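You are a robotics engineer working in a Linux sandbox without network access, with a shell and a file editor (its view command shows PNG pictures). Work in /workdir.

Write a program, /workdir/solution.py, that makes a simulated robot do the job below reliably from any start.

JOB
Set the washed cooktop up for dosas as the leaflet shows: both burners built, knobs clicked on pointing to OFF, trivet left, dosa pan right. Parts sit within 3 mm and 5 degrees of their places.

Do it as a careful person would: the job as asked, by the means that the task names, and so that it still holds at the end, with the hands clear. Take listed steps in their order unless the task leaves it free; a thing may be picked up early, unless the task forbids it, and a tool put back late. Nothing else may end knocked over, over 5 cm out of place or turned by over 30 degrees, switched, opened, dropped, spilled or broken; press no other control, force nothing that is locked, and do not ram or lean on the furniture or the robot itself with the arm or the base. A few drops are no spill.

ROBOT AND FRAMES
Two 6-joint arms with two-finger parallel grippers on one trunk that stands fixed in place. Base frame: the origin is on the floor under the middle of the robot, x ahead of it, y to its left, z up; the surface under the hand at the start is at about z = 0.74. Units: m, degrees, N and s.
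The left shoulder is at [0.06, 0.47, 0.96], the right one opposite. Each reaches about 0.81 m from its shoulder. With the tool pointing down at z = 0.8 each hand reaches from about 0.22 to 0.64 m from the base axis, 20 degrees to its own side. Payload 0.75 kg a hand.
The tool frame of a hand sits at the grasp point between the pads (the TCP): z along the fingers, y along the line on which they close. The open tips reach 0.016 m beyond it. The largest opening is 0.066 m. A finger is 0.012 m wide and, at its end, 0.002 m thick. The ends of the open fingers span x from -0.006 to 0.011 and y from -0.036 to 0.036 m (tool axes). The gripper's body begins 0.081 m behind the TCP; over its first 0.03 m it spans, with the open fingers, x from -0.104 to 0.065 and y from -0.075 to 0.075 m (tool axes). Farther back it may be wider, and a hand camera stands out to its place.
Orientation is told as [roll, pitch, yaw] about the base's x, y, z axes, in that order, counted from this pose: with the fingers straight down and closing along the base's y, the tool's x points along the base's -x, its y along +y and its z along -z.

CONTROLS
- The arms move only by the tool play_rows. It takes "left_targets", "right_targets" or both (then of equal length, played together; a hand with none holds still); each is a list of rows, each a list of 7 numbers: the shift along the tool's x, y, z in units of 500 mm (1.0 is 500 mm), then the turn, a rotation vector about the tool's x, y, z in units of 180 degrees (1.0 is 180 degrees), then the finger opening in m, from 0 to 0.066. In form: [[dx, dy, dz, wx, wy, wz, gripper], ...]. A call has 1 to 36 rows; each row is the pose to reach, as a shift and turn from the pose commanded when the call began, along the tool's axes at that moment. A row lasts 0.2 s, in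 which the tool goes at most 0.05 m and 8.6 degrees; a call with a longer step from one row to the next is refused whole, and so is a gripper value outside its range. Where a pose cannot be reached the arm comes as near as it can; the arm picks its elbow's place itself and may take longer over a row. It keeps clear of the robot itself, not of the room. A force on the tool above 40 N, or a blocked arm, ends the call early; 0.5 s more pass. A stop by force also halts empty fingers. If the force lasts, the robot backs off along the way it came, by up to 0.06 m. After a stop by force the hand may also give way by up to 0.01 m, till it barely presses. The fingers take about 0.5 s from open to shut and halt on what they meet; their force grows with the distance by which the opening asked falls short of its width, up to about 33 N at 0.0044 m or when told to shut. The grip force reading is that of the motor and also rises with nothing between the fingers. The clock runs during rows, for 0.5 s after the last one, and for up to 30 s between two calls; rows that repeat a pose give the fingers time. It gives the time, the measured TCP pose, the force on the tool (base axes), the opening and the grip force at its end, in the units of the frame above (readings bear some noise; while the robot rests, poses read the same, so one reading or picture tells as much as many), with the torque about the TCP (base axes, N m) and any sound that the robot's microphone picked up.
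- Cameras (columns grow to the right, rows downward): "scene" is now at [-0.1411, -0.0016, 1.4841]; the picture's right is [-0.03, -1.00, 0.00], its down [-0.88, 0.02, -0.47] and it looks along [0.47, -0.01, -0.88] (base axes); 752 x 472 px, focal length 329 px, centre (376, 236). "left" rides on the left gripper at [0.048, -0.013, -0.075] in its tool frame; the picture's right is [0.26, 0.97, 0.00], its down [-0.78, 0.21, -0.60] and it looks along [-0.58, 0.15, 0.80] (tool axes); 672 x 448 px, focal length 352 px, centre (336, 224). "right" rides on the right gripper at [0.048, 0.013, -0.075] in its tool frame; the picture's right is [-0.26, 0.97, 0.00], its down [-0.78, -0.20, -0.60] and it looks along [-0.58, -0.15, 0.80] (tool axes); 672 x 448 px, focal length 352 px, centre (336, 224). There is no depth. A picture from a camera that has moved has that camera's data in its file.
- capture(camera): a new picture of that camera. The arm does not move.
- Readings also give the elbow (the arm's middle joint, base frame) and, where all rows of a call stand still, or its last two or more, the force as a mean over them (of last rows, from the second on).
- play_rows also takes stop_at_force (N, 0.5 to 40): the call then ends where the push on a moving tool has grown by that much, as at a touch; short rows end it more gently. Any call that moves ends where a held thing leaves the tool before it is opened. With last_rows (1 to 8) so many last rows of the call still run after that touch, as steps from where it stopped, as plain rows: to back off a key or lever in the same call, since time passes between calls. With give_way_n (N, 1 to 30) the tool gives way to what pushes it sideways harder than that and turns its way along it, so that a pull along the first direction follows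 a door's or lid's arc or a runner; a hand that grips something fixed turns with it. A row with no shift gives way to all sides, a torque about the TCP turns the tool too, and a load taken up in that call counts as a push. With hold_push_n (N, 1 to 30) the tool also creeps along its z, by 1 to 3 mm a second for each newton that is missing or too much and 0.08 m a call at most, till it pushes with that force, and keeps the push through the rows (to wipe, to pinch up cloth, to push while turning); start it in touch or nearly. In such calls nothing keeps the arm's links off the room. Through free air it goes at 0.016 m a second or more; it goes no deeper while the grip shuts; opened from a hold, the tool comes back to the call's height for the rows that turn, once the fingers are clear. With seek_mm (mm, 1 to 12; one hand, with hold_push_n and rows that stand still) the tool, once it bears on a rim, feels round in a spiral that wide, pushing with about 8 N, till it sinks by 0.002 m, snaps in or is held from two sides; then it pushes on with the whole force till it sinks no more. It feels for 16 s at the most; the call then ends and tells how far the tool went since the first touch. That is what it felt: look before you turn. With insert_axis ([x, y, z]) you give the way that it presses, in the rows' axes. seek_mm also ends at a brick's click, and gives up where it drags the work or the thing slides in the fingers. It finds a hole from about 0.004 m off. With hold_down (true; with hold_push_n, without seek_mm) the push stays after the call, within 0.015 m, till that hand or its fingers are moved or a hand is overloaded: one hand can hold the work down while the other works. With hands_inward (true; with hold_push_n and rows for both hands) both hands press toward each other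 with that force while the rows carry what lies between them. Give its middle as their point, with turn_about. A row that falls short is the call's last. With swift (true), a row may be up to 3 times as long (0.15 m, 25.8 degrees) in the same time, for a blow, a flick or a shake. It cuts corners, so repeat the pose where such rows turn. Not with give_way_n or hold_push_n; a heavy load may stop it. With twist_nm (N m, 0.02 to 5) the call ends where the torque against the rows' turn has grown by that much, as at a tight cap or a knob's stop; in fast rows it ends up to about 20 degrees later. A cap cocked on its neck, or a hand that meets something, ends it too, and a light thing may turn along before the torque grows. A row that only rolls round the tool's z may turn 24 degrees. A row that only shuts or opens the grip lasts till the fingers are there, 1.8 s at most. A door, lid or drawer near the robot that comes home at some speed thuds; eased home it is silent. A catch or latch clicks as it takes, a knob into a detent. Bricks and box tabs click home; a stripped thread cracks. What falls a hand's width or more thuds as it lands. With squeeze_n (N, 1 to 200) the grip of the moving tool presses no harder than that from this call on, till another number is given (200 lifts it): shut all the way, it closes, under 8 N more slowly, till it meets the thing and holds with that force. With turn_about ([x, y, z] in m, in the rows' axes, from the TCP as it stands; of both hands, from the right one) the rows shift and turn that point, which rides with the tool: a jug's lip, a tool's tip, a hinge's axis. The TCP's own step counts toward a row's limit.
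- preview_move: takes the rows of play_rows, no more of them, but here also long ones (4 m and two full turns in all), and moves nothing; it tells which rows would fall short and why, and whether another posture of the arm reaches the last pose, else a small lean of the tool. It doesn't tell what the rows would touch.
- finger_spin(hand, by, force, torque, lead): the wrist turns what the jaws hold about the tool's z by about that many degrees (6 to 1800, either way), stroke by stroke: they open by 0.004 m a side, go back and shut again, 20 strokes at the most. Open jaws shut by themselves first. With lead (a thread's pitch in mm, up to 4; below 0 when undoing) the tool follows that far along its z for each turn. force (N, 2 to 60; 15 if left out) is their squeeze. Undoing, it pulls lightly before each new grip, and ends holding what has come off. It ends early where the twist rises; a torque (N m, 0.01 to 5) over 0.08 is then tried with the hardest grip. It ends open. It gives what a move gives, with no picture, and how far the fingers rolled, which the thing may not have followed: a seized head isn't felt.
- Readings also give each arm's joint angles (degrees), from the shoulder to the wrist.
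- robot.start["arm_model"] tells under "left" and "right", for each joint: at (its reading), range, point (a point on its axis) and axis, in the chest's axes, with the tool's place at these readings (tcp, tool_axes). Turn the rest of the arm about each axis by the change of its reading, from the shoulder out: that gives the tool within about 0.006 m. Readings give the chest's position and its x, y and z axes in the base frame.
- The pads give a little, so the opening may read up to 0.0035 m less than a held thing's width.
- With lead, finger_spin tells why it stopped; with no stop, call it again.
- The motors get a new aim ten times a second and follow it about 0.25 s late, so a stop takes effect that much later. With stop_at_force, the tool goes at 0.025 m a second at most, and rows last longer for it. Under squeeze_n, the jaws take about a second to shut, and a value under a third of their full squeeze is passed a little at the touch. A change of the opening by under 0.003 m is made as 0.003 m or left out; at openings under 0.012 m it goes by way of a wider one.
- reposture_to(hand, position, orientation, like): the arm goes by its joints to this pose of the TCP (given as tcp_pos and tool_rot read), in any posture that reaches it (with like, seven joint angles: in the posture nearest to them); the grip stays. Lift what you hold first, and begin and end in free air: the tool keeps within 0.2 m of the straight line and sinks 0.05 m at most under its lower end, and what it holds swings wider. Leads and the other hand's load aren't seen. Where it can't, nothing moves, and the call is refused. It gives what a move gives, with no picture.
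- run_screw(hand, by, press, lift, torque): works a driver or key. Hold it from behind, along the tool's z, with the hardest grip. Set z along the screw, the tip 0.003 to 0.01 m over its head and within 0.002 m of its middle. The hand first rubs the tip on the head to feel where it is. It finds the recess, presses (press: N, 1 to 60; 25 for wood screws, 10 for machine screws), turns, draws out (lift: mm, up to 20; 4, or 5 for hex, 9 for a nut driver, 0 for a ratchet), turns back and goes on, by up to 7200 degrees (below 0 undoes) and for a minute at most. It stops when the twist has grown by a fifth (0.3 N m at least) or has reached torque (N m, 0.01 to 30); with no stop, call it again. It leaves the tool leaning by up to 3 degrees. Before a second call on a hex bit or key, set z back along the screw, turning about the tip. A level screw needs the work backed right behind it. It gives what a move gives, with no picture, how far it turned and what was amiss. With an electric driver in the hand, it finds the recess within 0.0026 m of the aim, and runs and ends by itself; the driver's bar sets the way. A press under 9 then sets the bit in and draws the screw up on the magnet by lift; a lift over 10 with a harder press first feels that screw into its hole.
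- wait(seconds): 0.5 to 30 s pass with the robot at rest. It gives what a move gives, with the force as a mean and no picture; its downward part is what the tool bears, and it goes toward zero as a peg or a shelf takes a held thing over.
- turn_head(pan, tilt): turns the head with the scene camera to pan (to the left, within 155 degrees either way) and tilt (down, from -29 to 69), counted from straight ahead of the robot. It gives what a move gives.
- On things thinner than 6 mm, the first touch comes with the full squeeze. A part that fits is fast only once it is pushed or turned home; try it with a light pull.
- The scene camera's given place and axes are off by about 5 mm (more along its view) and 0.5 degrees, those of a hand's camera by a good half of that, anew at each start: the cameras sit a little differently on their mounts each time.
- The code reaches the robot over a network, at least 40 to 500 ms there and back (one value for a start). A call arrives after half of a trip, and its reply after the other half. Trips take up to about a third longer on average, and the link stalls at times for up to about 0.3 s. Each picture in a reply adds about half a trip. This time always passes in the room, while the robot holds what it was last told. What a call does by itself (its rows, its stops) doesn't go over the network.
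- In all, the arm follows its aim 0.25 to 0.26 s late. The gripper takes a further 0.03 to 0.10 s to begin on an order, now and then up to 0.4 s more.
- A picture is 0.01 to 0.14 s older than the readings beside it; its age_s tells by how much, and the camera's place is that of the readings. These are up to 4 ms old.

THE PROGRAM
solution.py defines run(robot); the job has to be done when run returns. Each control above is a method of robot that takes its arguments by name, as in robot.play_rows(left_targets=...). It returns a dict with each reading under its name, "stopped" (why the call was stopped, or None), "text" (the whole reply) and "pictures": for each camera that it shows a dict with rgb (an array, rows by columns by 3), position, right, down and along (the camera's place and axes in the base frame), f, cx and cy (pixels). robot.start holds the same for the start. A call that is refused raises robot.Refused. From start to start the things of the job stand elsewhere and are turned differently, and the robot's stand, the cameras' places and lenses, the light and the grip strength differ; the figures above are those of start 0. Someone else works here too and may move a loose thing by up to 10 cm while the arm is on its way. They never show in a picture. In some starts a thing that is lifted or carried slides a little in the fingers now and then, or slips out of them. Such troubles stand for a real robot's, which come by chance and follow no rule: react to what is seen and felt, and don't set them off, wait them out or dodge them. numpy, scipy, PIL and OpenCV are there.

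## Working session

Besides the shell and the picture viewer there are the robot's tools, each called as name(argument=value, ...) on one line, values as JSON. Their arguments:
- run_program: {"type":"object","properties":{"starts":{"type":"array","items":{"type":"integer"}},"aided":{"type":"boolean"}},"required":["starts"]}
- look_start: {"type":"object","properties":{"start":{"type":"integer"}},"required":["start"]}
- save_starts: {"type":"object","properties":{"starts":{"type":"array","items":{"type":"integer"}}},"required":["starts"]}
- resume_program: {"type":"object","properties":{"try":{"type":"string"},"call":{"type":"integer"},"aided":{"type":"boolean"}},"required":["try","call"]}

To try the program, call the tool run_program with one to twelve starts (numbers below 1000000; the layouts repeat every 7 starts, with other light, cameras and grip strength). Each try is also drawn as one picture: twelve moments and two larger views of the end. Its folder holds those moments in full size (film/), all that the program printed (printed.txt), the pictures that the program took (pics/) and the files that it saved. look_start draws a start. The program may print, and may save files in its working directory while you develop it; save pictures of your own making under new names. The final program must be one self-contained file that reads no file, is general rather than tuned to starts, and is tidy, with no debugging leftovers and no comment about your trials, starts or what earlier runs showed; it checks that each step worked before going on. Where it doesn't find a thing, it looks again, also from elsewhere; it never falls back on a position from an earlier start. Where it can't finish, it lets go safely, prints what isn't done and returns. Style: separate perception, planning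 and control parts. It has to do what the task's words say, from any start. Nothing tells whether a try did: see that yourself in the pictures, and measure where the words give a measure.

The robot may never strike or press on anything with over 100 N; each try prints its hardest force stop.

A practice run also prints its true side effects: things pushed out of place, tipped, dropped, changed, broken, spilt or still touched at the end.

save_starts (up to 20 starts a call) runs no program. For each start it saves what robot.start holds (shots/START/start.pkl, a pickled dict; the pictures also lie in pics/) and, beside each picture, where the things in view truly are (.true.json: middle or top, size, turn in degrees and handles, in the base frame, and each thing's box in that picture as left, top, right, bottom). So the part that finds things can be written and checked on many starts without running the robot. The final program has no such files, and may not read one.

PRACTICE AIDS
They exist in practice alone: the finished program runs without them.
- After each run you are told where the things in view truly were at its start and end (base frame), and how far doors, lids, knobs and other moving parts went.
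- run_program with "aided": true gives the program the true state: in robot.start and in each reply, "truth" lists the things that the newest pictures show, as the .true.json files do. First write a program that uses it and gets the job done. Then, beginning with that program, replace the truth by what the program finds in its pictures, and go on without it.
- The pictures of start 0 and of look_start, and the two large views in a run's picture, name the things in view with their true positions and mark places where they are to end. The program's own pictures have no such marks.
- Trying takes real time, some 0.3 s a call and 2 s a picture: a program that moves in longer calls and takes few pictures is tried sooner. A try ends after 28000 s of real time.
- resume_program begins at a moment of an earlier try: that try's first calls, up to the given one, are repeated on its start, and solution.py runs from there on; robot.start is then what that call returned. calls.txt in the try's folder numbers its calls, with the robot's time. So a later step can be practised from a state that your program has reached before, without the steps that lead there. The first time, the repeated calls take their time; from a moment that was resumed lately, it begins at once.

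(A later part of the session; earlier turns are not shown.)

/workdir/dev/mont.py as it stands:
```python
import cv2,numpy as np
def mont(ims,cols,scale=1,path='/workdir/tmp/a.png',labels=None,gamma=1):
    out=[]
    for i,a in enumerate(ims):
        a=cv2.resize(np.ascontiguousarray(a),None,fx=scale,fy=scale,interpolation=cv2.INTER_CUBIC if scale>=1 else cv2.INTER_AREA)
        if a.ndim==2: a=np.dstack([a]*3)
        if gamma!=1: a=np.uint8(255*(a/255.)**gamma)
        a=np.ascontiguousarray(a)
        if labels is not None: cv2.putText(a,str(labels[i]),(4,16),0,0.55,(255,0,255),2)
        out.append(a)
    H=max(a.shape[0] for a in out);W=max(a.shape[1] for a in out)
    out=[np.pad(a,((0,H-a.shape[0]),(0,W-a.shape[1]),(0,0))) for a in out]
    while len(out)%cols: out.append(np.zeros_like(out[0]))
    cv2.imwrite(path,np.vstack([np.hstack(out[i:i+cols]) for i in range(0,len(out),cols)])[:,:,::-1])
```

```bash
cd /workdir/dev; cat p5_world.py p6_search.py
```

```text
from p4_shapes import *  #dev

# ======================================================================================
# Perception 3: one Kalman filter for the poses of the things and the errors of arms and cameras.
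# ======================================================================================

FIT_FLOOR = spread(0.15, 0.05)


def leeway(shape, shift_mm, lean_deg, yaw_deg):
    """The spread of a part's pose; a round part's yaw doesn't matter."""
    return spread(shift_mm, (lean_deg, lean_deg, yaw_deg if shape.period else 0.05))


class HeadCamera:
    name, least_merit = "scene", 1.3
    prior = spread((5, 5, 8), 0.5)

    def __init__(self):
        self.errors = np.zeros(6)

    def viewpoint(self, picture, errors):
        return picture.camera @ nudge(errors)


class Hand:
    """Where a hand and its camera truly are. `errors` holds the joints' zero offsets, the flex of shoulder
    and elbow, fixed nudges of the arm's foot and tool, and a nudge that only holds near the present posture."""
    least_merit = 1.15
    FOOT, TOOL, LOCAL = slice(8, 14), slice(14, 20), slice(20, 26)
    LOCAL_SPREAD = spread(0.45, 0.15)
    prior = block_diag(np.diag([1.5, 1.3, 1.3, 2.5, 2.5, 3.2, 0.25, 0.3]) ** 2,
                       spread((3, 3, 2), 0.1), spread(0.8, 0.25), LOCAL_SPREAD)

    def __init__(self, name, start):
        self.name, self.side = name, SIDES[name]
        self.linkage = Linkage(self.side, np.add(start["chest position"], start["arm_model"][name]["point"][1]))
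        self.told_mount = inverse(read_tool(start, name)) @ Picture(start["pictures"][name]).camera
        self.mount = nominal_mount(self.side)
        self.errors = np.zeros(len(self.prior))
        self.last_joints = np.zeros(6)

    def offsets(self, joints, errors):
        return errors[:6] + np.r_[0, errors[6:8], 0, 0, 0] * gravity_sag(joints)

    def tool(self, joints, errors=None):
        errors = self.errors if errors is None else errors
        ideal = self.linkage.tool(joints + self.offsets(joints, errors))
        return nudge(errors[self.FOOT]) @ ideal @ nudge(errors[self.TOOL] + errors[self.LOCAL])

    def joints_for(self, tool):
        """The joint readings at which the hand truly has this pose, or None."""
        foot, tip = nudge(self.errors[self.FOOT]), nudge(self.errors[self.TOOL] + self.errors[self.LOCAL])
        ideal = self.linkage.joints(inverse(foot) @ tool @ inverse(tip))
        return None if ideal is None else ideal - self.offsets(ideal, self.errors)

    def joints_in(self, picture):
        return self.linkage.joints(picture.camera @ inverse(self.told_mount))

    def viewpoint(self, picture, errors):
        return self.tool(self.joints_in(picture), errors) @ self.mount

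    def find_mount(self, pictures, gap):
        """Fits the camera's seat to the fingers, which stay dark while the background changes."""
        backdrop = pictures[0].with_pixels(np.percentile([picture.rgb for picture in pictures], 80, axis=0))
        expected = inverse(nominal_mount(self.side))
        covariance = carry_spread(MOUNT_SPREAD, inverse(expected))
        fit = locate(backdrop, Fingers(gap), expected, covariance, count=6)
        for _ in range(2):
            fit = refine(backdrop, Fingers(gap), fit.pose, expected, covariance, reaches=(8, 5, 3, 2, 1.5, 1.5))
        log("mount", self.name, fit.support, difference(inverse(expected), inverse(fit.pose)) / U6)  #dev
        if fit.support > 0.6:
            self.mount = inverse(fit.pose)
        return fit.support > 0.6


def read_tool(readings, name):
    rotation = Rotation.from_euler("xyz", readings[name + "_tool_rot"], degrees=True).as_matrix()
    return pose(readings[name + "_tcp_pos"], rotation @ FINGERS_DOWN)


@dataclass(eq=False)
class Thing:
    """`pose` is in the base frame (None while unknown), but in the tool frame while a hand holds it."""
    shape: object
    pose: np.ndarray = None
    holder: Hand = None
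    prior = np.zeros((6, 6))


@dataclass
class View:
    picture: Picture
    camera: object
    gap: float = 0.0

    @property
    def eye(self):
        return self.camera.viewpoint(self.picture, self.camera.errors)


class World:
    def __init__(self, start, shapes):
        self.head = HeadCamera()
        self.hands = {name: Hand(name, start) for name in SIDES}
        self.cooktop = Thing(Cooktop())
        self.parts = [Thing(shape) for shape in shapes]
        self.cameras = [self.head, *self.hands.values()]
        members = self.cameras + [self.cooktop] + self.parts
        ends = np.cumsum([len(member.prior) for member in members])
        self.span = {member: np.arange(end - len(member.prior), end) for member, end in zip(members, ends)}
        self.covariance = block_diag(*(member.prior for member in members))

    @property
    def table_height(self):
        return self.cooktop.pose[2, 3] - Cooktop.ABOVE_TABLE

    def put(self, thing, where, covariance, holder=None):
        """Starts a thing's estimate afresh."""
        thing.pose, thing.holder = where, holder
        self.covariance[self.span[thing], :] = self.covariance[:, self.span[thing]] = 0
        self.loosen(thing, covariance)

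    def loosen(self, thing, covariance):
        self.covariance[np.ix_(self.span[thing], self.span[thing])] += covariance

    def fade_local_error(self, hand, joints):
        kept = np.exp(-np.abs(joints - hand.last_joints).max() / 30)
        hand.last_joints = joints
        hand.errors[hand.LOCAL] *= kept
        local = self.span[hand][hand.LOCAL]
        self.covariance[local, :] *= kept
        self.covariance[:, local] *= kept
        self.covariance[np.ix_(local, local)] += (1 - kept ** 2) * hand.LOCAL_SPREAD

    def view(self, picture, camera, gap=0.0):
        if camera is not self.head:
            self.fade_local_error(camera, camera.joints_in(picture))
            picture.blocked = widened(Fingers(gap).cover(picture, inverse(camera.mount)), 4)
        return View(picture, camera, gap)

    def relative(self, view, thing, errors):
        """The thing's pose in the camera's frame."""
        if thing.holder is not None:
            return inverse(thing.holder.mount) @ thing.pose
        return inverse(view.camera.viewpoint(view.picture, errors)) @ thing.pose

    def predict(self, view, thing):
        """Where the thing should show, how sure that is, and how it depends on the filter's state."""
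        errors = view.camera.errors
        expected = self.relative(view, thing, errors)
        slopes = np.zeros((6, len(self.covariance)))
        slopes[:, self.span[thing]] = np.eye(6)
        if thing.holder is None:
            for index, step in zip(self.span[view.camera], np.eye(len(errors)) * 1e-5):
                slopes[:, index] = difference(expected, self.relative(view, thing, errors + step)) / 1e-5
        return expected, slopes @ self.covariance @ slopes.T + FIT_FLOOR, slopes

    def hidden(self, view, top, counts):
        """The pixels where the robot, or one of the things that count, may cover what ends at the height `top`."""
        mask, from_base = np.zeros_like(view.picture.blocked), inverse(view.eye)
        for other in filter(counts, [self.cooktop] + self.parts):
            if other.pose is None or other.holder not in (None, view.camera):
                continue
            placed = other.pose if other.holder is None else view.eye @ inverse(other.holder.mount) @ other.pose
            for hull in other.shape.hulls:
                points = apply(placed, hull)
                if points[:, 2].max() > top - 0.002 and not (other is self.cooktop and top > placed[2, 3] - 0.02):
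                    paint_hull(mask, view.picture, apply(from_base, points))
        if top < PLATFORM[0, 2] - 0.01:
            paint_hull(mask, view.picture, apply(from_base, PLATFORM))
        return widened(mask, 2) | view.picture.blocked

    def share_in_sight(self, view, thing):
        """How much of the thing's outline the picture should show."""
        expected = self.relative(view, thing, view.camera.errors)
        if expected[2, 3] < 0.02:
            return 0.0
        outline = thing.shape.outline(inverse(expected)[:3, 3])
        mask = self.hidden(view, thing.pose[2, 3] + thing.shape.height, lambda other: other is not thing)
        return len(Trace(view.picture, outline, expected, mask).pixels) / max(len(outline), 1)

    def observe(self, view, thing, strictness=1.0):
        """Looks for the thing where it is expected and, if it shows there, takes in what is seen."""
        expected, covariance, slopes = self.predict(view, thing)
        mask = self.hidden(view, (view.eye @ expected)[2, 3] + thing.shape.height, lambda other: other is not thing)
        fit = locate(view.picture, thing.shape, expected, covariance, mask)
        good = fit.support >= strictness * thing.shape.least_support and fit.length >= 12 and fit.surprise < 5.5
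        log_fit(self, view, thing, expected, fit, mask, good)  #dev
        if not good:
            return None
        if fit.surprise > 0.5 and norm(difference(expected, fit.pose)[:3]) > 5 * MM:
            self.correct(self.covariance @ slopes.T @ np.linalg.solve(covariance, difference(expected, fit.pose)))
            expected, covariance, slopes = self.predict(view, thing)
            fit = refine(view.picture, thing.shape, fit.pose, expected, covariance, mask, (2, 1.5))
        gain = self.covariance @ slopes.T @ np.linalg.inv(covariance)
        self.correct(gain @ difference(expected, fit.pose))
        self.covariance -= gain @ (covariance - fit.covariance) @ gain.T
        self.covariance = (self.covariance + self.covariance.T) / 2
        return fit

    def correct(self, step):
        for camera in self.cameras:
            camera.errors += step[self.span[camera]]
        for thing in [self.cooktop] + self.parts:
            if thing.pose is not None:
                thing.pose = thing.pose @ nudge(step[self.span[thing]])
from p5_world import *  #dev

# ======================================================================================
# Perception 4: searching a picture for parts whose place isn't known.
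# ======================================================================================

TABLE_X, TABLE_Y, TILE = (0.15, 0.95), (-0.8, 0.7), 0.1


@dataclass
class Sighting:
    shape: Part
    pose: np.ndarray
    merit: float


def floors(world, points):
    """The height of the table or the cooktop at these points."""
    x, y, _ = apply(inverse(world.cooktop.pose), points).T
    on_top = (Cooktop.FRONT < x) & (x < Cooktop.BACK) & (np.abs(y) < Cooktop.HALF_WIDTH)
    return world.table_height + on_top * Cooktop.ABOVE_TABLE


def scan_tile(world, view, shape, middle, mask):
    """The best-matching (score, pose) of a shape within one tile of the table or the cooktop."""
    picture, from_base = view.picture, inverse(view.eye)
    pixel_size = norm(apply(from_base, middle)) / picture.focal
    radius = int(np.clip(np.rint(3.2 * MM / pixel_size), 1, 5))
    steps = np.linspace(-TILE / 2, TILE / 2, int(TILE / (1.5 * radius * pixel_size)) + 2)
    places = middle + block(steps, steps, (0,))
    places = places[np.abs(floors(world, places) - middle[2]) < MM]
    places = places[picture.shows(picture.project(apply(from_base, places)), picture.blocked * 0, border=-60)]
    best = (0.0, None)
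    for yaw in shape.scan_turns if len(places) else ():
        placed = from_base @ flat_pose(*middle, yaw)
        trace = Trace(picture, shape.outline(inverse(placed)[:3, 3]), placed, whole=True, most=90)
        if len(trace.pixels) < 8:
            continue
        pixels = picture.project(np.float32(trace.points) + np.float32((places - middle) @ from_base[:3, :3].T)[:, None])
        seen = picture.shows(pixels, mask) * trace.weight / trace.weight.sum()
        scores = (edge_strength(picture, trace, pixels, radius) * seen).sum(1) / np.maximum(seen.sum(1), 0.7)
        if scores.max() > best[0]:
            best = (scores.max(), flat_pose(*places[scores.argmax()], yaw))
    return best


def sight(view, shape, near, mask):
    """Fits the shape close to a pose, whichever way it is turned."""
    covariance = spread((4, 4, 2), (0.6, 0.6, 8 if shape.period else 0.1))
    fits = [locate(view.picture, shape, inverse(view.eye) @ near @ flat_pose(0, 0, 0, yaw), covariance, mask, count=2)
            for yaw in range(0, shape.period or 1, 30)]
    fit = max(fits, key=lambda fit: fit.merit)
    whole = Trace(view.picture, shape.outline(inverse(fit.pose)[:3, 3]), fit.pose, whole=True).weight.sum()
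    found = view.eye @ fit.pose
    merit = fit.support * min(fit.length / (0.6 * whole + 1e-6), 1) / shape.least_support
    return Sighting(shape, flat_pose(*found[:2, 3], near[2, 3], yaw_of(found)), merit)


def search(world, view, shape, near=None, reach=0.17, count=4):
    """Sightings of a shape anywhere in the picture, or within `reach` of a point."""
    tiles = block(np.arange(*TABLE_X, TILE), np.arange(*TABLE_Y, TILE), (0,)) + [TILE / 2, TILE / 2, 0]
    if near is not None:
        tiles = tiles[np.hypot(*(tiles - near)[:, :2].T) < reach + TILE / 2]
    levels = {height: world.hidden(view, height + shape.height, lambda thing: thing is world.cooktop)
              for height in (world.table_height, world.cooktop.pose[2, 3])}
    peaks = [(*scan_tile(world, view, shape, tile + height * UP, mask), mask)
             for tile in tiles for height, mask in levels.items()
             if norm(tile + height * UP - view.eye[:3, 3]) < 14 * shape.radius + 0.6]
    tried, sightings = [], []
    for score, where, mask in sorted(peaks, key=lambda peak: -peak[0]):
        if score < 0.2 or len(tried) == count or taken(world, shape, where):
            continue
        if all(norm((where - other)[:3, 3]) > 0.015 for other in tried):
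            found = sight(view, shape, where, mask)
            tried.append(found.pose)
            log("  sighting", shape.name, found.pose[:3, 3] / MM, score, found.merit)  #dev
            rivals = {type(part.shape): part.shape for part in world.parts
                      if 0.7 < part.shape.radius / shape.radius < 1.4 and type(part.shape) is not type(shape)}
            if found.merit >= view.camera.least_merit and all(
                    sight(view, rival, found.pose, mask).merit < found.merit for rival in rivals.values()):
                sightings.append(found)
    return sorted(sightings, key=lambda sighting: -sighting.merit)


def taken(world, shape, where):
    """Whether a known part already lies there."""
    return any(norm((part.pose - where)[:2, 3]) < 0.55 * (part.shape.radius + shape.radius)
               and (type(part.shape) is type(shape) or abs(part.pose[2, 3] - where[2, 3]) < 0.004)
               for part in world.parts if part.pose is not None and part.holder is None)


def discover(world, view, near=None):
    """Searches a picture for the parts that are missing."""
    for kind in dict.fromkeys(type(part.shape) for part in world.parts if part.pose is None):
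        missing = [part for part in world.parts if part.pose is None and type(part.shape) is kind]
        for sighting in search(world, view, missing[0].shape, near, count=2 + len(missing)):
            if missing and not taken(world, sighting.shape, sighting.pose):
                world.put(missing[0], sighting.pose, leeway(sighting.shape, (8, 8, 1.5), 0.4, 4))
                if world.observe(view, missing[0]):
                    log("found", sighting.shape.name, missing[0].pose[:3, 3] / MM, yaw_of(missing[0].pose), sighting.merit)  #dev
                    missing.pop(0)
                else:
                    missing[0].pose = None
```

```bash
cd /workdir/dev; cat p7_paths.py devlog.py sh.py shp.py
```

```text
from p6_search import *  #dev

# ======================================================================================
# Planning 1: what stands in the way, and paths that keep clear of it.
# ======================================================================================

OPEN = 0.066


def lattice(xs, ys, zs, step=0.015):
    axes = [np.linspace(low, high, int(np.ceil((high - low) / step)) + 1) for low, high in (xs, ys, zs)]
    return block(*axes)


def shell(xs, ys, zs):
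    points = lattice(xs, ys, zs)
    return points[np.isclose(points[:, :, None], np.array([xs, ys, zs])).any((1, 2))]


BODY = np.vstack([shell((-0.104, 0.065), (-0.075, 0.075), (-0.115, -0.081)),
                  shell((0.03, 0.07), (-0.035, 0.035), (-0.1, -0.066)),
                  lattice((-0.11, 0.07), (-0.06, 0.06), (-0.15, -0.15), 0.03),
                  lattice((-0.05, 0.05), (-0.05, 0.05), (-0.24, -0.24), 0.05)])


def finger_points(gap):
    """Points along the edges of both fingers, in the tool frame."""
    tip = np.array([(-0.6, 0, 16), (9, 0, 16), (9, 2.5, 16), (-0.6, 2.5, 16)])
    root = np.array([(-21, 5, -40), (21, 5, -40), (21, 27, -40), (-21, 27, -40)])
    points = np.vstack([tip + share * (root - tip) for share in (0, 0.1, 0.2, 0.35, 0.5, 0.75, 1, 1.25)])
    return np.vstack([Fingers(gap).points(points, side) for side in (-1, 1)])


class Relief:
    """The height of the table and of all that stands on it, as a map."""
    CELL, CORNER, SIZE = 0.0025, np.array([-0.3, -1.0]), (600, 800)

    def __init__(self, world, without=()):
        cooktop = world.cooktop.pose
        self.heights = np.full(self.SIZE, world.table_height, np.float32)
        self.paint(apply(cooktop, Cooktop.hulls[0]))
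        for y in (-Cooktop.BURNER_Y, Cooktop.BURNER_Y):
            self.paint(apply(cooktop, rim_points(Cooktop.WELL_RADIUS, Cooktop.SOCKET_TOP, 40, (0, y))), sunk=True)
            self.paint(apply(cooktop, rim_points(0.004, 0.017, 8, (Cooktop.DIAL_X, y))))
        for hull in Cooktop.SURROUNDINGS:
            self.paint(apply(cooktop, hull))
        for hull in (PLATFORM, *ARM_BASES):
            self.paint(hull)
        for part in world.parts:
            if part.pose is not None and part.holder is None and part not in without:
                for hull in part.shape.hulls:
                    self.paint(apply(part.pose, hull))
        self._widened = {}

    def cells(self, points):
        return np.rint((points[..., :2] - self.CORNER) / self.CELL).astype(np.int32)

    def paint(self, hull, sunk=False):
        cells = self.cells(hull).clip(0, np.subtract(self.SIZE, 1))
        low, high = cells.min(0), cells.max(0) + 1
        patch, top = self.heights[low[0]:high[0], low[1]:high[1]], hull[:, 2].max()
        mask = np.zeros(patch.shape, np.uint8)
        cv2.fillConvexPoly(mask, cv2.convexHull(np.int32((cells - low)[:, ::-1])), 1)
        patch[(mask > 0) & (sunk | (patch < top))] = top

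    def above(self, points, berth):
        """The points' heights over the highest thing within `berth` of each."""
        radius = round(berth / self.CELL)
        if radius not in self._widened:
            self._widened[radius] = widened(self.heights, radius)
        cells = self.cells(points).clip(0, np.subtract(self.SIZE, 1))
        return points[..., 2] - self._widened[radius][cells[..., 0], cells[..., 1]]


def leg_through(hand, tools):
    """The joints through tool poses that lie close together, or None if they leave the arm's range."""
    leg = [hand.joints_for(tool) for tool in tools]
    margins = [joint_margin(joints) for joints in leg]
    if not min(margins) > min(margins[0] - 2, -4) or np.abs(np.diff(leg, axis=0)).max() > 60:
        return None
    return np.array(leg)


def straight(hand, first, last):
    shift, rotation = last[:3, 3] - first[:3, 3], turn_vector(first[:3, :3].T @ last[:3, :3])
    shares = np.linspace(0, 1, 2 + int(norm(shift) / 0.02 + norm(rotation) / 0.15))
    return leg_through(hand, [pose(first[:3, 3] + s * shift, first[:3, :3] @ turn(s * rotation)) for s in shares])


def sweep(hand, first, last, level=None):
    """The joints from one pose to another at an even height. A tool direction `level` stays upright."""
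    ends = [hand.joints_for(first), hand.joints_for(last)]
    if ends[0] is None or ends[1] is None:
        return None
    leg = []
    for share in np.linspace(0, 1, 3 + int(np.abs(ends[1] - ends[0]).max() / 5)):
        joints = ends[0] + share * (ends[1] - ends[0])
        tool = hand.tool(joints)
        if level is not None:
            wrist = apply(tool, (0, 0, -HAND))
            axes = turn(np.cross(tool[:3, :3] @ level, UP)) @ tool[:3, :3]
            tool = pose(wrist + HAND * axes[:, 2], axes)
        tool[2, 3] = first[2, 3] + share * (last[2, 3] - first[2, 3])
        evened = hand.joints_for(tool)
        leg.append(evened if joint_margin(evened) > -4 and np.abs(evened - joints).max() < 40 else joints)
    return np.array(leg)


def raised(hand, tool, height):
    """The pose lifted to a height, and drawn toward the shoulder where that is out of reach."""
    lifted = shifted(tool, UP * max(height - tool[2, 3], 0))
    inward = unit(hand.linkage.shoulder - apply(lifted, (0, 0, -HAND))) * [1, 1, 0]
    for back in np.arange(0, 0.1, 0.01):
        if joint_margin(hand.joints_for(shifted(lifted, back * inward))) > 0:
            return shifted(lifted, back * inward)
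    return lifted


def route(hand, relief, first, last, carried=None, clearance=0.02):
    """Legs that lead up, across as low as is clear, and down again; None if there are none."""
    points, level = np.vstack([BODY, finger_points(OPEN)]), None
    if carried is not None:
        points, level = np.vstack([points, apply(carried.pose, carried.shape.skin)]), carried.pose[:3, 2]
    height = min(first[2, 3], last[2, 3])
    while height < 1.25:
        start, end = raised(hand, first, height), raised(hand, last, height)
        legs = [straight(hand, first, start), sweep(hand, start, end, level), straight(hand, end, last)]
        if any(leg is None for leg in legs):
            return None
        between = np.vstack([legs[1], (legs[1][1:] + legs[1][:-1]) / 2])
        room = min(relief.above(apply(hand.tool(joints), points), 0.015).min() for joints in between)
        if room >= clearance:
            return legs
        height += np.clip(clearance - room, 0.01, 0.03)
    return None


def tool_facing(heading, tilt, spin):
    """Tool axes with the fingers leaning by `tilt` toward `heading`, then rolled by `spin`."""
    return rot_z(heading) @ rot_y(-tilt) @ rot_z(spin) @ FINGERS_DOWN


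def heading_to(hand, point):
    x, y = point[:2] - hand.linkage.shoulder[:2]
    return math.atan2(y, x) / DEG


def viewpoints(hand, relief, target, distance, elevation=80, heading=None):
    """Tool poses, best first, from which the camera sees a point clear of the fingers."""
    sight = hand.mount[:3, :3] @ unit(np.array([0, -0.12, 1]))
    points, found = np.vstack([BODY, finger_points(OPEN)]), []
    for tilt in range(-30, 61, 10):
        for spin in range(-165, 166, 15):
            axes = tool_facing(heading_to(hand, target), tilt, spin)
            way = axes @ sight
            tool = pose(target - distance * way - axes @ hand.mount[:3, 3], axes)
            margin = joint_margin(hand.joints_for(tool))
            if margin > 3 and relief.above(apply(tool, points), 0.02).min() > 0.03:
                cost = abs(math.asin(-way[2]) / DEG - elevation) + 0.04 * abs(spin) + max(12 - margin, 0)
                if heading is not None:
                    cost += 0.3 * abs(wrap(math.atan2(way[1], way[0]) / DEG - heading))
                found.append((cost, tool))
    return [tool for _, tool in sorted(found, key=lambda entry: entry[0])]
import numpy as np, pickle, time, cv2, os
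np.set_printoptions(suppress=True,linewidth=220,precision=2)
U6=np.r_[[.001]*3,[np.pi/180]*3]
S=dict(f=None,calls=[],n=0,t=0,fits=0,draw=False,stdout=False,keep=False,start=None)
def fmt(a): return '%.3g'%a if isinstance(a,(float,np.floating)) and abs(a)<100 else '%.0f'%a if isinstance(a,(float,np.floating)) else str(a)
def log(*a):
    s='[%d %.0fs] '%(S['n'],S['t'])+' '.join(map(fmt,a))
    if S['stdout']: print(s)
    if S['f']: S['f'].write(s+'\n'); S['f'].flush()
def log_call(name,k,r):
    S['n']+=1; S['t']=r.get('time_s',S['t'])
    if S['keep']: S['calls'].append((name,k,r))
    if 'truth' in r: S['truth']=r['truth']
    if r.get('stopped'): log('STOP',name,r['stopped'])
    for l in r.get('text','').split('\n'):
        if any(w in l.lower() for w in ('sound','heard','click','thud','short','microph')): log('  >',l[:200])
def log_save():
    if S['keep']: pickle.dump(S['calls'],open('log.pkl','wb'))
def log_fit(world,view,thing,expected,fit,mask,good):
    from p0_geometry import difference
    log('  fit',view.camera.name,thing.shape.name,'held' if thing.holder else '','OK' if good else 'BAD','sup',fit.support,'len',round(fit.length),'sur',fit.surprise,difference(expected,fit.pose)/U6,'sd',np.sqrt(np.diag(fit.covariance))/U6)
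    if S['draw']:
        from viz import overlay
        t0=time.process_time()
        os.makedirs('fits',exist_ok=True); a=overlay(view.picture,[(thing.shape,fit.pose,mask)],1.5)
        cv2.imwrite('fits/%03d_%s%s.jpg'%(S['n'],thing.shape.name.replace(' ','_'),'' if good else '_BAD'),a[:,:,::-1])
NAMES={'Cup':'burner cup','Tray':'washed drip tray','Crown':'brass burner crown','Support':'washed pan support','Trivet':'washed trivet','Pan':'washed dosa pan','Knob':'cooktop knob'}
def log_truth(crew,part,label):
    if 'truth' not in S: return
    from p0_geometry import apply,yaw_of,lean_of,wrap
    P=part.pose
    if part.holder is not None: P=[a for a in crew.arms if a.hand is part.holder][0].tool@P
    kind=type(part.shape).__name__; c=apply(P,(0,0,part.shape.height/2))
    T=[t for t in S['truth'] if t['name']==NAMES[kind]]
    if not T: return log('TRUTH',label,'not in view')
    t=min(T,key=lambda t:np.linalg.norm(c-t['centre'])); yaw=t['yaw']+(90 if kind=='Knob' else 0)
    log('TRUTH',label,kind,np.array(t['centre'])*1000,'z',np.array(t['foot_top_z'])*1000,'yaw',yaw,'tilt',t['tilt'],'| est-true',(c-t['centre'])*1000,'dyaw',wrap(yaw_of(P)-yaw,part.shape.period) if part.shape.period else 0,'lean',lean_of(P))
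import sys,glob,cv2; sys.path.insert(0,'/workdir/dev')
from mont import mont
d=sys.argv[1]; cols=int(sys.argv[2]); sc=float(sys.argv[3]); F=[f for p in sys.argv[4:] for f in sorted(glob.glob(glob.glob('/workdir/runs/'+d+'*')[0]+'/'+p))]
mont([cv2.imread(f)[:,:,::-1] for f in F],cols,sc,labels=[f.split('/')[-1][:30] for f in F])
import sys,glob,pickle,numpy as np; sys.path.insert(0,'/workdir/dev')
from mont import mont
L=pickle.load(open(glob.glob('/workdir/runs/'+sys.argv[1]+'*')[0]+'/log.pkl','rb')); N=[int(a) for a in sys.argv[4:]]
mont([np.uint8(list(L[n-1][2]['pictures'].values())[0]['rgb']) for n in N],int(sys.argv[2]),float(sys.argv[3]),labels=N,gamma=.7)
```

run_program(starts=[0], aided=true)

```text
start 0: the program ran to its end; ended at 33 s after 16 calls; force stops 0; side effects: none; picture: runs/025_start0/film.png
truly, at the start (base frame, m): burner cup middle [0.351, 0.064, 0.777], turned -77.0 degrees; washed drip tray middle [0.29, 0.222, 0.747], turned -92.0 degrees; brass burner crown middle [0.352, -0.121, 0.748], turned -120.0 degrees; washed pan support middle [0.586, 0.337, 0.755], turned -59.0 degrees; burner cup middle [0.34, -0.023, 0.776], turned -108.0 degrees; washed drip tray middle [0.32, -0.55, 0.747], turned -99.0 degrees; brass burner crown middle [0.257, -0.075, 0.748], turned -92.0 degrees; washed pan support middle [0.412, 0.473, 0.755], turned -39.0 degrees; washed trivet middle [0.291, -0.299, 0.745], turned -61.0 degrees; washed dosa pan middle [0.672, -0.513, 0.753], turned 2.0 degrees; cooktop knob middle [0.249, 0.061, 0.756], turned -30.0 degrees; cooktop knob middle [0.232, -0.158, 0.756], turned -165.0 degrees
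truly, at the end (base frame, m): burner cup middle [0.351, 0.064, 0.777], turned -77.0 degrees; washed drip tray middle [0.29, 0.222, 0.747], turned -92.0 degrees; brass burner crown middle [0.352, -0.121, 0.748], turned -120.0 degrees; washed pan support middle [0.586, 0.337, 0.755], turned -59.0 degrees; burner cup middle [0.34, -0.023, 0.776], turned -108.0 degrees; washed drip tray middle [0.32, -0.55, 0.747], turned -99.0 degrees; brass burner crown middle [0.257, -0.075, 0.748], turned -92.0 degrees; washed pan support middle [0.412, 0.473, 0.755], turned -39.0 degrees; washed trivet middle [0.291, -0.299, 0.745], turned -61.0 degrees; washed dosa pan middle [0.672, -0.513, 0.753], turned 2.0 degrees; cooktop knob middle [0.249, 0.061, 0.756], turned -30.0 degrees; cooktop knob middle [0.232, -0.158, 0.756], turned -165.0 degrees; leaflet middle [0.849, -0.05, 0.993], turned -90.0 degrees
robot); W=c.world; done=c.seated
  File "/workdir/dev/exp.py", line 8, in setup
    for a in c.arms: c.calibrate(a)
                     ~~~~~~~~~~~^^^
  File "/workdir/dev/pa_looks.py", line 76, in calibrate
    raise Setback("an arm can't be calibrated")
p9_arm.Setback: an arm can't be calibrated
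```

```bash
cd /workdir; cat runs/025_start0/log.txt | cut -c1-220; ls runs/025_start0/fits; cat dev/p2_gripper.py
```

```text
[4 6s]   fit scene cooktop  OK sup 0.801 len 297 sur 1.42 [-33.   -21.49   0.19   0.26   0.37   0.12] sd [1.12 0.32 1.06 0.2  0.17 0.19]
[5 12s]   short [-0.11  0.2  -0.38  0.03  0.25 -0.08] [ 1  1 -1  0  1 -1] bias [0. 0. 0. 0. 0. 0.] fr [0. 0. 0. 0. 0. 0.]
[7 17s]   short [ 0.13 -0.21  0.17  0.07 -0.18 -0.05] [-1  1 -1  0  1  1] bias [-0.02  0.04 -0.08  0.    0.05 -0.02] fr [-0.01  0.02  0.04  0.    0.03  0.01]
[9 20s]   short [ 0.    0.02  0.11 -0.23 -0.23  0.11] [ 1  1 -1  1 -1  1] bias [ 0.   -0.   -0.04  0.    0.01 -0.03] fr [-0.02 -0.    0.02  0.    0.01  0.  ]
[11 25s]   short [-0.07  0.03  0.16  0.18  0.03 -0.25] [-1 -1  1 -1  1  1] bias [ 0.    0.   -0.02 -0.05 -0.03 -0.  ] fr [-0.02  0.    0.01 -0.02  0.03  0.01]
[13 30s]   short [ 0.02  0.76 -1.82  0.01  1.24 -0.03] [ 1  1 -1  1 -1  1] bias [-0.01  0.01  0.01 -0.01 -0.02 -0.05] fr [-0.02 -0.    0.03 -0.04  0.03 -0.01]
[15 33s]   short [ 0.05 -0.05  0.62 -0.04 -0.5   0.02] [-1 -1  1  0 -1  0] bias [-0.01  0.36 -1.41 -0.01  0.81 -0.06] fr [-0.01  0.05  0.08 -0.04 -0.02 -0.01]
[16 33s] mount left 0.973 [ 1.41 -0.9  -1.61  0.03  0.18  0.1 ]
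[16 33s]   fit left cooktop  OK sup 0.797 len 381 sur 0.847 [  0.07  14.3  -13.59   2.37   0.46  -0.03] sd [0.23 0.08 0.27 0.11 0.13 0.1 ]
[16 33s]   fit left cooktop  BAD sup 0.337 len 529 sur 3.83 [ 2.76 -3.09  1.17  0.51  0.25 -0.58] sd [0.07 0.15 0.3  0.1  0.12 0.03]
[16 33s]   fit left cooktop  OK sup 0.652 len 414 sur 4.16 [-4.41 -2.96 -2.25  0.46  1.08 -0.69] sd [0.14 0.05 0.24 0.08 0.08 0.06]
[16 33s]   fit left cooktop  BAD sup 0.566 len 481 sur 3.14 [-4.06 -0.88 -1.96 -0.17  0.19 -0.59] sd [0.16 0.16 0.26 0.07 0.07 0.07]
[16 33s]   fit left cooktop  BAD sup 0.545 len 607 sur 3.52 [ 0.18 -0.73 -0.17 -0.16  0.23 -0.58] sd [0.21 0.05 0.11 0.04 0.07 0.07]
[16 33s]   fit left cooktop  BAD sup 0.393 len 428 sur 3.74 [ 0.1  -2.31 -1.07  0.08  0.57 -0.54] sd [0.13 0.15 0.19 0.09 0.11 0.06]
[16 33s] calibrated left [ 0.84 -0.47  0.04  1.11 -2.1   1.37 -0.01  0.03] [583.87 -58.51 836.61]
[16 33s] Traceback (most recent call last):
  File "/workdir/dev/exp.py", line 33, in main
    try: go(robot,steps)
         ~~^^^^^^^^^^^^^
  File "/workdir/dev/exp.py", line 12, in go
    c=setup(robot); W=c.world; done=c.seated
  File "/workdir/dev/exp.py", line 8, in setup
    for a in c.arms: c.calibrate(a)
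                     ~~~~~~~~~~~^^^
  File "/workdir/dev/pa_looks.py", line 76, in calibrate
    raise Setback("an arm can't be calibrated")
p9_arm.Setback: an arm can't be calibrated

004_cooktop.jpg
016_cooktop.jpg
016_cooktop_BAD.jpg
from p1_edges import *  #dev

SIDES = {"left": 1, "right": -1}
MOUNT_SPREAD = spread((2.0, 2.0, 4.5), 0.3)


def nominal_mount(side):
    """The hand camera's pose in the tool frame, as built."""
    axes = Rotation.from_euler("ZYZ", [165.167 * side, 36.6, -90], degrees=True).as_matrix()
    return pose((0.0484, -0.0127 * side, -0.0744), axes)


def paint_hull(mask, picture, points):
    """Marks the convex hull of points that are given in the camera's frame."""
    near = 0.01
    ahead, behind = points[points[:, 2] >= near], points[points[:, 2] < near]
    if len(ahead) == 0:
        return
    share = (ahead[:, None, 2:] - near) / (ahead[:, None, 2:] - behind[None, :, 2:])
    cuts = ahead[:, None] + share * (behind[None] - ahead[:, None])
    pixels = np.clip(picture.project(np.vstack([ahead, cuts.reshape(-1, 3)])), -3e4, 3e4)
    cv2.fillConvexPoly(mask, cv2.convexHull(np.int32(np.rint(pixels))), 1)


def widened(mask, radius):
    return cv2.dilate(mask, cv2.getStructuringElement(cv2.MORPH_ELLIPSE, (2 * radius + 1,) * 2))


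class Fingers:
    """Both fingers in the tool frame. Their points are (x, outward from the pad, z) in mm."""
    roughness = 0.0
    TIP = ((9.0, -0.25, 16), (-0.6, -0.25, 16))
    FRONT = ((-0.6, -0.25, 16), (-21.05, 5.5, -40))
    RIDGE = ((8.97, 2.54, 16), (16.4, 18.5, -20.8))
    BLADE = TIP + (RIDGE[0], (20.3, 26.8, -40), (21, 4, -40), (-30, 8, -64), (-25, 27, -50))
    KNUCKLE = tuple((x, y, z) for y in (4, 25) for x, z in
                    ((21, -40), (27, -43.5), (30, -50), (28, -57), (21, -62), (8, -72), (-25, -66)))

    def __init__(self, gap):
        self.gap = gap

    def points(self, corners, side):
        return (np.array(corners) * MM + [0, self.gap / 2, 0]) * [1, side, 1]

    def outline(self, eye):
        lines = []
        for side in (-1, 1):
            lines.append(segment(*self.points(self.RIDGE, side), (0.5, side, 0.5), 1))
            if side * eye[1] < self.gap / 2 - 4 * MM:
                lines.append(segment(*self.points(self.TIP, side), UP, 1, weight=3.0, step=0.6 * MM))
                lines.append(segment(*self.points(self.FRONT, side), (-1, 0, 0), 1))
        return Outline.join(lines)

    def cover(self, picture, placed):
        mask = np.zeros_like(picture.blocked)
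        for side in (-1, 1):
            for corners in (self.BLADE, self.KNUCKLE):
                paint_hull(mask, picture, apply(placed, self.points(corners, side)))
        return mask
```

```bash
cd /workdir; cat dev/p1_edges.py
```

```text
from p0_geometry import *  #dev

# ======================================================================================
# Perception 1: fitting the outline of a known shape to the edges in a picture.
# ======================================================================================

GREY, YELLOW = 0, 1
DIRECTIONS = 16


@dataclass
class Outline:
    """Edge points of a shape. `sign` is +1 where the picture is brighter on the `out` side,
    -1 where it is darker there and 0 where it may be either."""
    points: np.ndarray
    tangent: np.ndarray
    out: np.ndarray
    sign: np.ndarray
    channel: np.ndarray
    weight: np.ndarray

    @staticmethod
    def of(points, tangent, out, sign, channel=GREY, weight=1.0):
        count = len(points)
        return Outline(points, np.broadcast_to(tangent, (count, 3)), np.broadcast_to(out, (count, 3)),
                       np.full(count, sign), np.full(count, channel), np.full(count, weight))

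    @staticmethod
    def join(outlines):
        return Outline(*(np.concatenate(column) for column in zip(*(vars(o).values() for o in outlines))))

    def __getitem__(self, keep):
        return Outline(*(column[keep] for column in vars(self).values()))

    def __len__(self):
        return len(self.points)

    def moved(self, frame):
        axes = frame[:3, :3].T
        return Outline(apply(frame, self.points), self.tangent @ axes, self.out @ axes,
                       self.sign, self.channel, self.weight)


class Picture:
    """A camera picture; `blocked` marks the pixels that the robot itself covers."""

    def __init__(self, data):
        self.focal = float(data["f"])
        self.centre = np.array([data["cx"] - 0.5, data["cy"] - 0.5])
        left, _, right = np.linalg.svd(np.array([data["right"], data["down"], data["along"]], float).T)
        self.camera = pose(data["position"], left @ right)
        self.prepare(data["rgb"])

    def with_pixels(self, rgb):
        other = copy.copy(self)
        other.prepare(rgb)
        return other

    def prepare(self, rgb):
        self.rgb = np.uint8(rgb)
        self.height, self.width = self.rgb.shape[:2]
        self.blocked = np.zeros((self.height, self.width), np.uint8)
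        colour = self.rgb.astype(np.float32)
        grey = cv2.GaussianBlur(colour @ np.float32([0.33, 0.45, 0.22]), (0, 0), 0.7)
        self.white = float(np.percentile(grey[::4, ::4], 90))
        smooth = cv2.GaussianBlur(colour, (0, 0), 0.9)
        yellow = 200 * (smooth[..., 0] - smooth[..., 2]) / (smooth[..., 0] + smooth[..., 2] + 40)
        self.channels = [grey * np.float32(200 / self.white), yellow]
        self.scales = [cv2.GaussianBlur(self.channels[GREY], (0, 0), 2) * 0.035 + 1.2, np.full_like(yellow, 5.0)]
        self._maps = {}

    def project(self, points):
        """Pixels of points that are given in the camera's frame."""
        return self.centre + self.focal * points[..., :2] / np.maximum(points[..., 2:], 1e-3)

    def rays(self, pixels):
        plane = (np.asarray(pixels, float) - self.centre) / self.focal
        return np.concatenate([plane, np.ones_like(plane[..., :1])], -1)

    def sample(self, image, pixels):
        flat = np.float32(pixels).reshape(len(pixels), -1, 2)
        values = cv2.remap(image, flat[..., 0], flat[..., 1], cv2.INTER_LINEAR, borderMode=cv2.BORDER_REPLICATE)
        return values.reshape(pixels.shape[:-1])

    def shows(self, pixels, mask=None, border=3):
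        column, row = np.moveaxis(np.rint(np.clip(pixels, -1, 9999)).astype(np.int32), -1, 0)
        inside = (column >= border) & (column < self.width - border) & (row >= border) & (row < self.height - border)
        mask = self.blocked if mask is None else mask
        return inside & (mask[np.clip(row, 0, self.height - 1), np.clip(column, 0, self.width - 1)] == 0)

    def edge_maps(self, channel, radius):
        """For each direction, how well an edge that faces that way shows within `radius` pixels;
        the second half of the stack is for edges of either sign."""
        if (channel, 0) not in self._maps:
            image = cv2.GaussianBlur(self.channels[channel], (0, 0), 0.7)
            across, down = (cv2.Sobel(image, cv2.CV_32F, *axis, scale=1 / 8) for axis in ((1, 0), (0, 1)))
            size = np.hypot(across, down) + 1e-6
            strength = size ** 2 / (size ** 2 + self.scales[channel] ** 2)
            maps = []
            for angle in np.arange(DIRECTIONS) * 2 * np.pi / DIRECTIONS:
                facing = (across * np.float32(np.cos(angle)) + down * np.float32(np.sin(angle))) / size
                maps.append(np.uint8(255 * strength * np.clip((facing - 0.82) / 0.14, 0, 1)))
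            half = DIRECTIONS // 2
            self._maps[channel, 0] = maps + [np.maximum(maps[i], maps[i + half]) for i in range(half)]
        if (channel, radius) not in self._maps:
            kernel = cv2.getStructuringElement(cv2.MORPH_ELLIPSE, (2 * radius + 1,) * 2)
            self._maps[channel, radius] = np.array([cv2.dilate(m, kernel) for m in self._maps[channel, 0]])
        return self._maps[channel, radius]


@dataclass
class Fit:
    """A shape's pose in the camera's frame, with the share of its outline that was found there."""
    pose: np.ndarray
    covariance: np.ndarray
    support: float = 0.0
    length: float = 0.0
    surprise: float = 0.0

    @property
    def merit(self):
        return self.support - 0.004 * self.surprise ** 2


class Trace:
    """An outline as it falls on the picture: pixels, normals, and their change with a nudge."""

    def __init__(self, picture, outline, placed, mask=None, whole=False, most=np.inf, step=2.5):
        points = apply(placed, outline.points)
        pixels = picture.project(points)
        keep = np.flatnonzero((points[:, 2] > 0.02) & (whole | picture.shows(pixels, mask)))
        keep = keep[np.linspace(0, len(keep) - 1, min(len(keep), most)).astype(int)]
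        outline, points, pixels = outline[keep], points[keep], pixels[keep]
        depth = points[:, 2]
        slope = np.zeros((len(points), 2, 3))
        slope[:, 0, 0] = slope[:, 1, 1] = 1
        slope[:, :, 2] = -points[:, :2] / depth[:, None]
        slope = (slope * (picture.focal / depth)[:, None, None]) @ placed[:3, :3]
        along = np.einsum("nij,nj->ni", slope, outline.tangent)
        normal = unit(np.c_[along[:, 1], -along[:, 0]])
        normal *= np.where(np.einsum("ni,nij,nj->n", normal, slope, outline.out) < 0, -1, 1)[:, None]
        self.outline, self.points, self.pixels, self.normal = outline, points, pixels, normal
        self.weight = outline.weight * np.minimum(np.linalg.norm(along, axis=1) / step, 1.0)
        self.motion = np.concatenate([slope, np.cross(outline.points[:, None], slope)], axis=2)
        self.across = np.einsum("ni,nij->nj", normal, self.motion)


def nearest_edges(picture, trace, reach):
    """For each point: the offset along its normal to the likeliest edge, and how clear that edge is."""
    offsets = np.arange(-np.ceil(reach) - 2, np.ceil(reach) + 2.1, 0.5)
    along = trace.normal[:, ::-1] * [1, -1]
    pixels = (trace.pixels[:, None, None] + offsets[None, :, None, None] * trace.normal[:, None, None]
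              + np.array([-1.2, 0, 1.2])[None, None, :, None] * along[:, None, None])
    slope = np.zeros((len(pixels), len(offsets) - 2))
    for channel in np.unique(trace.outline.channel):
        these = trace.outline.channel == channel
        profile = picture.sample(picture.channels[channel], pixels[these]).mean(2)
        scale = picture.sample(picture.scales[channel], trace.pixels[these][:, None])
        slope[these] = (profile[:, 2:] - profile[:, :-2]) / scale
    sign = trace.outline.sign[:, None]
    slope = np.where(sign == 0, np.abs(slope), np.maximum(slope * sign, 0))
    slope = cv2.GaussianBlur(slope, (5, 1), 0.9)
    before, middle, after = slope[:, :-2], slope[:, 1:-1], slope[:, 2:]
    place = offsets[2:-2] + 0.25 * (after - before) / np.maximum(2 * middle - before - after, 1e-6)
    clear = np.where((middle >= before) & (middle > after), middle ** 2 / (middle ** 2 + 1), 0)
    best = np.argmax(clear * middle ** 0.25 * np.exp(-(place / reach) ** 2), axis=1)
    rows = np.arange(len(best))
    return np.clip(place[rows, best], -2 * reach, 2 * reach), clear[rows, best]


def refine(picture, shape, start, expected, covariance, mask=None, reaches=(6, 4, 3, 2, 1.5, 1.5)):
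    """Pulls the shape's outline from `start` onto the picture's edges, held by what was expected."""
    placed, stiffness = start, np.linalg.inv(covariance)
    slack = max(1.2, shape.roughness * picture.focal / norm(start[:3, 3]))
    for reach in np.maximum(reaches, 1.25 * slack):
        trace = Trace(picture, shape.outline(inverse(placed)[:3, 3]), placed, mask)
        if len(trace.pixels) < 8:
            return Fit(expected, covariance)
        offset, clear = nearest_edges(picture, trace, reach)
        gone, step = difference(expected, placed), np.zeros(6)
        for _ in range(4):
            miss = offset - trace.across @ step
            weight = trace.weight * clear / (1 + (miss / (0.4 * reach)) ** 2) ** 2 / (0.5 * reach) ** 2
            information = (trace.across.T * weight) @ trace.across + stiffness
            step = np.linalg.solve(information, (trace.across.T * weight) @ offset - stiffness @ gone)
        placed = placed @ nudge(step)
    found = np.minimum(1.6 * clear, 1) * np.exp(-(miss / slack) ** 2)
    gone = difference(expected, placed)
    length = float(trace.weight.sum())
    return Fit(placed, np.linalg.inv(information), float(found @ trace.weight) / (length + 5), length,
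               float(np.sqrt(gone @ stiffness @ gone)))


def edge_strength(picture, trace, pixels, radius):
    """How well each of the trace's points lies on an edge, for each set of pixels in `pixels`."""
    sign = trace.outline.sign
    facing = trace.normal * np.where(sign < 0, -1, 1)[:, None]
    layer = np.rint(np.arctan2(facing[:, 1], facing[:, 0]) * DIRECTIONS / (2 * np.pi)).astype(int) % DIRECTIONS
    layer = np.where(sign == 0, DIRECTIONS + layer % (DIRECTIONS // 2), layer)
    column = np.clip(np.rint(pixels[..., 0]).astype(np.int32), 0, picture.width - 1)
    row = np.clip(np.rint(pixels[..., 1]).astype(np.int32), 0, picture.height - 1)
    strength = np.zeros(row.shape, np.float32)
    for channel in np.unique(trace.outline.channel):
        these = trace.outline.channel == channel
        strength[:, these] = picture.edge_maps(channel, radius)[layer[these], row[:, these], column[:, these]]
    return strength / 255


def guesses(picture, shape, expected, covariance, mask, count):
    """The poses within the expected spread at which the outline matches best, on a coarse grid."""
    trace = Trace(picture, shape.outline(inverse(expected)[:3, 3]), expected, mask, most=160)
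    if len(trace.pixels) < 8:
        return [], 0
    root = np.linalg.cholesky(covariance)
    share = np.sqrt(trace.weight / trace.weight.sum())[:, None]
    _, sizes, axes = np.linalg.svd(share * trace.across @ root, full_matrices=False)
    for radius in (2, 3, 4, 6, 8, 11):
        halves = np.floor(2.6 * sizes / radius + 0.4).astype(int)
        if np.prod(2.0 * halves + 1) < 16000:
            break
    grid = np.stack(np.meshgrid(*(np.arange(-h, h + 1) * radius / max(s, 1e-9) for h, s in zip(halves, sizes))), -1)
    grid = grid.reshape(-1, 6)
    grid = grid[np.linalg.norm(grid, axis=1) < 3.3]
    deltas = grid @ axes @ root.T
    pixels = np.float32(trace.pixels) + (np.float32(deltas) @ np.float32(trace.motion).reshape(-1, 6).T
                                         ).reshape(len(grid), -1, 2)
    score = edge_strength(picture, trace, pixels, radius) @ trace.weight / trace.weight.sum() - 0.006 * (grid ** 2).sum(1)
    best = []
    for _ in range(count):
        index = np.argmax(score)
        if np.isfinite(score[index]):
            best.append(expected @ nudge(deltas[index]))
        score[np.linalg.norm((grid - grid[index]) * sizes, axis=1) < 1.8 * radius] = -np.inf
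    return best, radius


def locate(picture, shape, expected, covariance, mask=None, count=4):
    """Finds the shape near its expected pose (camera frame); `covariance` is in the shape's axes."""
    starts, radius = guesses(picture, shape, expected, covariance, mask, count)
    reaches = [r for r in (14, 10, 7, 5, 3.5) if r <= 1.8 * radius] + [2.5, 2, 1.5, 1.5]
    fits = [refine(picture, shape, start, expected, covariance, mask, reaches) for start in starts]
    return max(fits, key=lambda fit: fit.merit, default=Fit(expected, covariance))


def circle(radius, height, sign, channel=GREY, weight=1.0, step=1.2 * MM, centre=(0, 0), arc=(0, 360)):
    count = int(np.clip(radius * (arc[1] - arc[0]) * DEG / step, 12, 300))
    angle = (arc[0] + (np.arange(count) + 0.5) * (arc[1] - arc[0]) / count) * DEG
    out = np.c_[np.cos(angle), np.sin(angle), 0 * angle]
    tangent = np.cross(UP, out) * radius * (arc[1] - arc[0]) * DEG / count
    return Outline.of(out * radius + [*centre, height], tangent, out, sign, channel, weight)


def segment(first, last, out, sign, channel=GREY, weight=1.0, step=1.2 * MM, trim=0.6 * MM):
    first, last = np.asarray(first, float), np.asarray(last, float)
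    length, along = norm(last - first) - 2 * trim, unit(last - first)
    count = max(1, int(round(length / step)))
    points = first + (trim + (np.arange(count)[:, None] + 0.5) * length / count) * along
    return Outline.of(points, along * length / count, out, sign, channel, weight)


def chain(corners, sign, **options):
    """The sides between level corners that run counter-clockwise round a thing."""
    corners = np.asarray(corners, float)
    return Outline.join([segment(a, b, np.cross(b - a, UP), sign, **options) for a, b in zip(corners, corners[1:])])


def rectangle(x0, x1, y0, y1, height, sign, **options):
    return chain([(x, y, height) for x, y in ((x0, y0), (x1, y0), (x1, y1), (x0, y1), (x0, y0))], sign, **options)


def flanks(lower, upper, eye, sign, channel=GREY, weight=1.0, centre=(0, 0)):
    """The two silhouette lines of an upright cone between two (radius, height) pairs."""
    slope = (lower[0] - upper[0]) / (upper[1] - lower[1])
    towards = eye[:2] - centre
    cosine = (lower[0] + slope * (lower[1] - eye[2])) / max(norm(towards), 1e-6)
    lines = []
    for side in (-1, 1) if abs(cosine) < 0.98 else ():
        angle = np.arctan2(towards[1], towards[0]) + side * np.arccos(cosine)
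        out = np.array([np.cos(angle), np.sin(angle), 0])
        ends = [out * radius + [*centre, height] for radius, height in (lower, upper)]
        lines.append(segment(*ends, out + slope * UP, sign, channel, weight, step=MM))
    return lines


def prism(corners, low, high, eye, sign, **options):
    """The silhouette of a counter-clockwise polygon that is drawn out along z."""
    corners = np.asarray(corners, float)
    following = np.roll(corners, -1, 0)
    outs = unit(np.cross(np.c_[following - corners, np.zeros(len(corners))], UP))
    facing = ((eye[:2] - corners) * outs[:, :2]).sum(1) > 0
    lines = []
    for index, (first, last, out) in enumerate(zip(corners, following, outs)):
        for height, cap in ((low, -1), (high, 1)):
            if facing[index] != (cap * (eye[2] - height) > 0) and norm(last - first) > 1.5 * MM:
                lines.append(segment((*first, height), (*last, height), out + cap * UP, sign, **options))
        if facing[index] != facing[index - 1] and high - low > 4 * MM:
            lines.append(segment((*first, low), (*first, high), out + outs[index - 1], sign, **options))
    return lines


def silhouette(core, half_width, half_height, eye, side):
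    """The outer (side 1) or inner (side -1) silhouette of a level bar of oval section round a core line."""
    out = unit(core.out)
    normal = unit(np.cross(core.tangent, eye - core.points))
    normal *= side * np.where((normal * out).sum(1, keepdims=True) < 0, -1, 1)
    sideways, upward = half_width * (normal * out).sum(1, keepdims=True), half_height * normal[:, 2:]
    offset = (half_width * sideways * out + half_height * upward * UP) / np.hypot(sideways, upward)
    return replace(core, points=core.points + offset, out=normal)


def tinted(outline, sign, weight=1.0):
    """The same edges as they show in yellowness, which tells a grey thing from its shadow."""
    return Outline.of(outline.points, outline.tangent, outline.out, sign, YELLOW, weight)


class Lathe:
    """A body of revolution, from its counter-clockwise (radius, height) profile in mm."""
    CELL = 0.25

    def __init__(self, profile, rims, step=1.2 * MM):
        self.profile = np.array(profile, float) * MM
        self.rims, self.step = rims, step
        cells = np.int32(np.rint(np.array(profile) / self.CELL))
        inside = np.zeros(cells.max(0)[::-1] + 2, np.uint8)
        cv2.fillPoly(inside, [cells], 1)
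        self.inside = cv2.erode(inside, np.ones((3, 3), np.uint8))
        self.inside[0] = 0
        self.steps = np.geomspace(1.2 * MM, 2.2 * self.profile.max(), 26)

    def pierced(self, points, directions):
        samples = (points[:, None] + self.steps[:, None] * unit(directions)[:, None]) / (self.CELL * MM)
        row = np.clip(np.rint(samples[..., 2]), 0, self.inside.shape[0] - 1).astype(int)
        column = np.minimum(np.rint(np.hypot(samples[..., 0], samples[..., 1])), self.inside.shape[1] - 1).astype(int)
        return self.inside[row, column].any(1)

    def outline(self, eye, sign, channel=GREY, inner_weight=0.5):
        """Silhouettes take the given sign and channel; edges within the body may have either sign."""
        sides = np.roll(self.profile, -1, 0) - self.profile
        normals = unit(sides[:, ::-1] * [1, -1])
        lines = []
        for index in self.rims:
            rim = circle(*self.profile[index], sign, channel, step=self.step)
            radial, upward = normals[index] + normals[index - 1]
            rim.out = rim.out * radial + UP * upward
            lines.append(rim)
        for corner, side in zip(self.profile, sides):
            if side[1] > 3 * MM:
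                lines += flanks(corner, corner + side, eye, sign, channel)
        edges = Outline.join(lines)
        edges = edges[~self.pierced(edges.points, eye - edges.points)]
        inner = self.pierced(edges.points, edges.points - eye)
        edges.sign[inner], edges.channel[inner] = 0, GREY
        edges.weight[inner] *= inner_weight
        return edges
```

```bash
cd /workdir; python3 dev/sh.py 025 2 0.7 'fits/*'; python3 dev/shp.py 025 3 0.6 6 8 10 12 14 16; cp tmp/a.png tmp/b.png; python3 dev/sh.py 025 2 0.7 'fits/016*'
```

```text
(no output)
```

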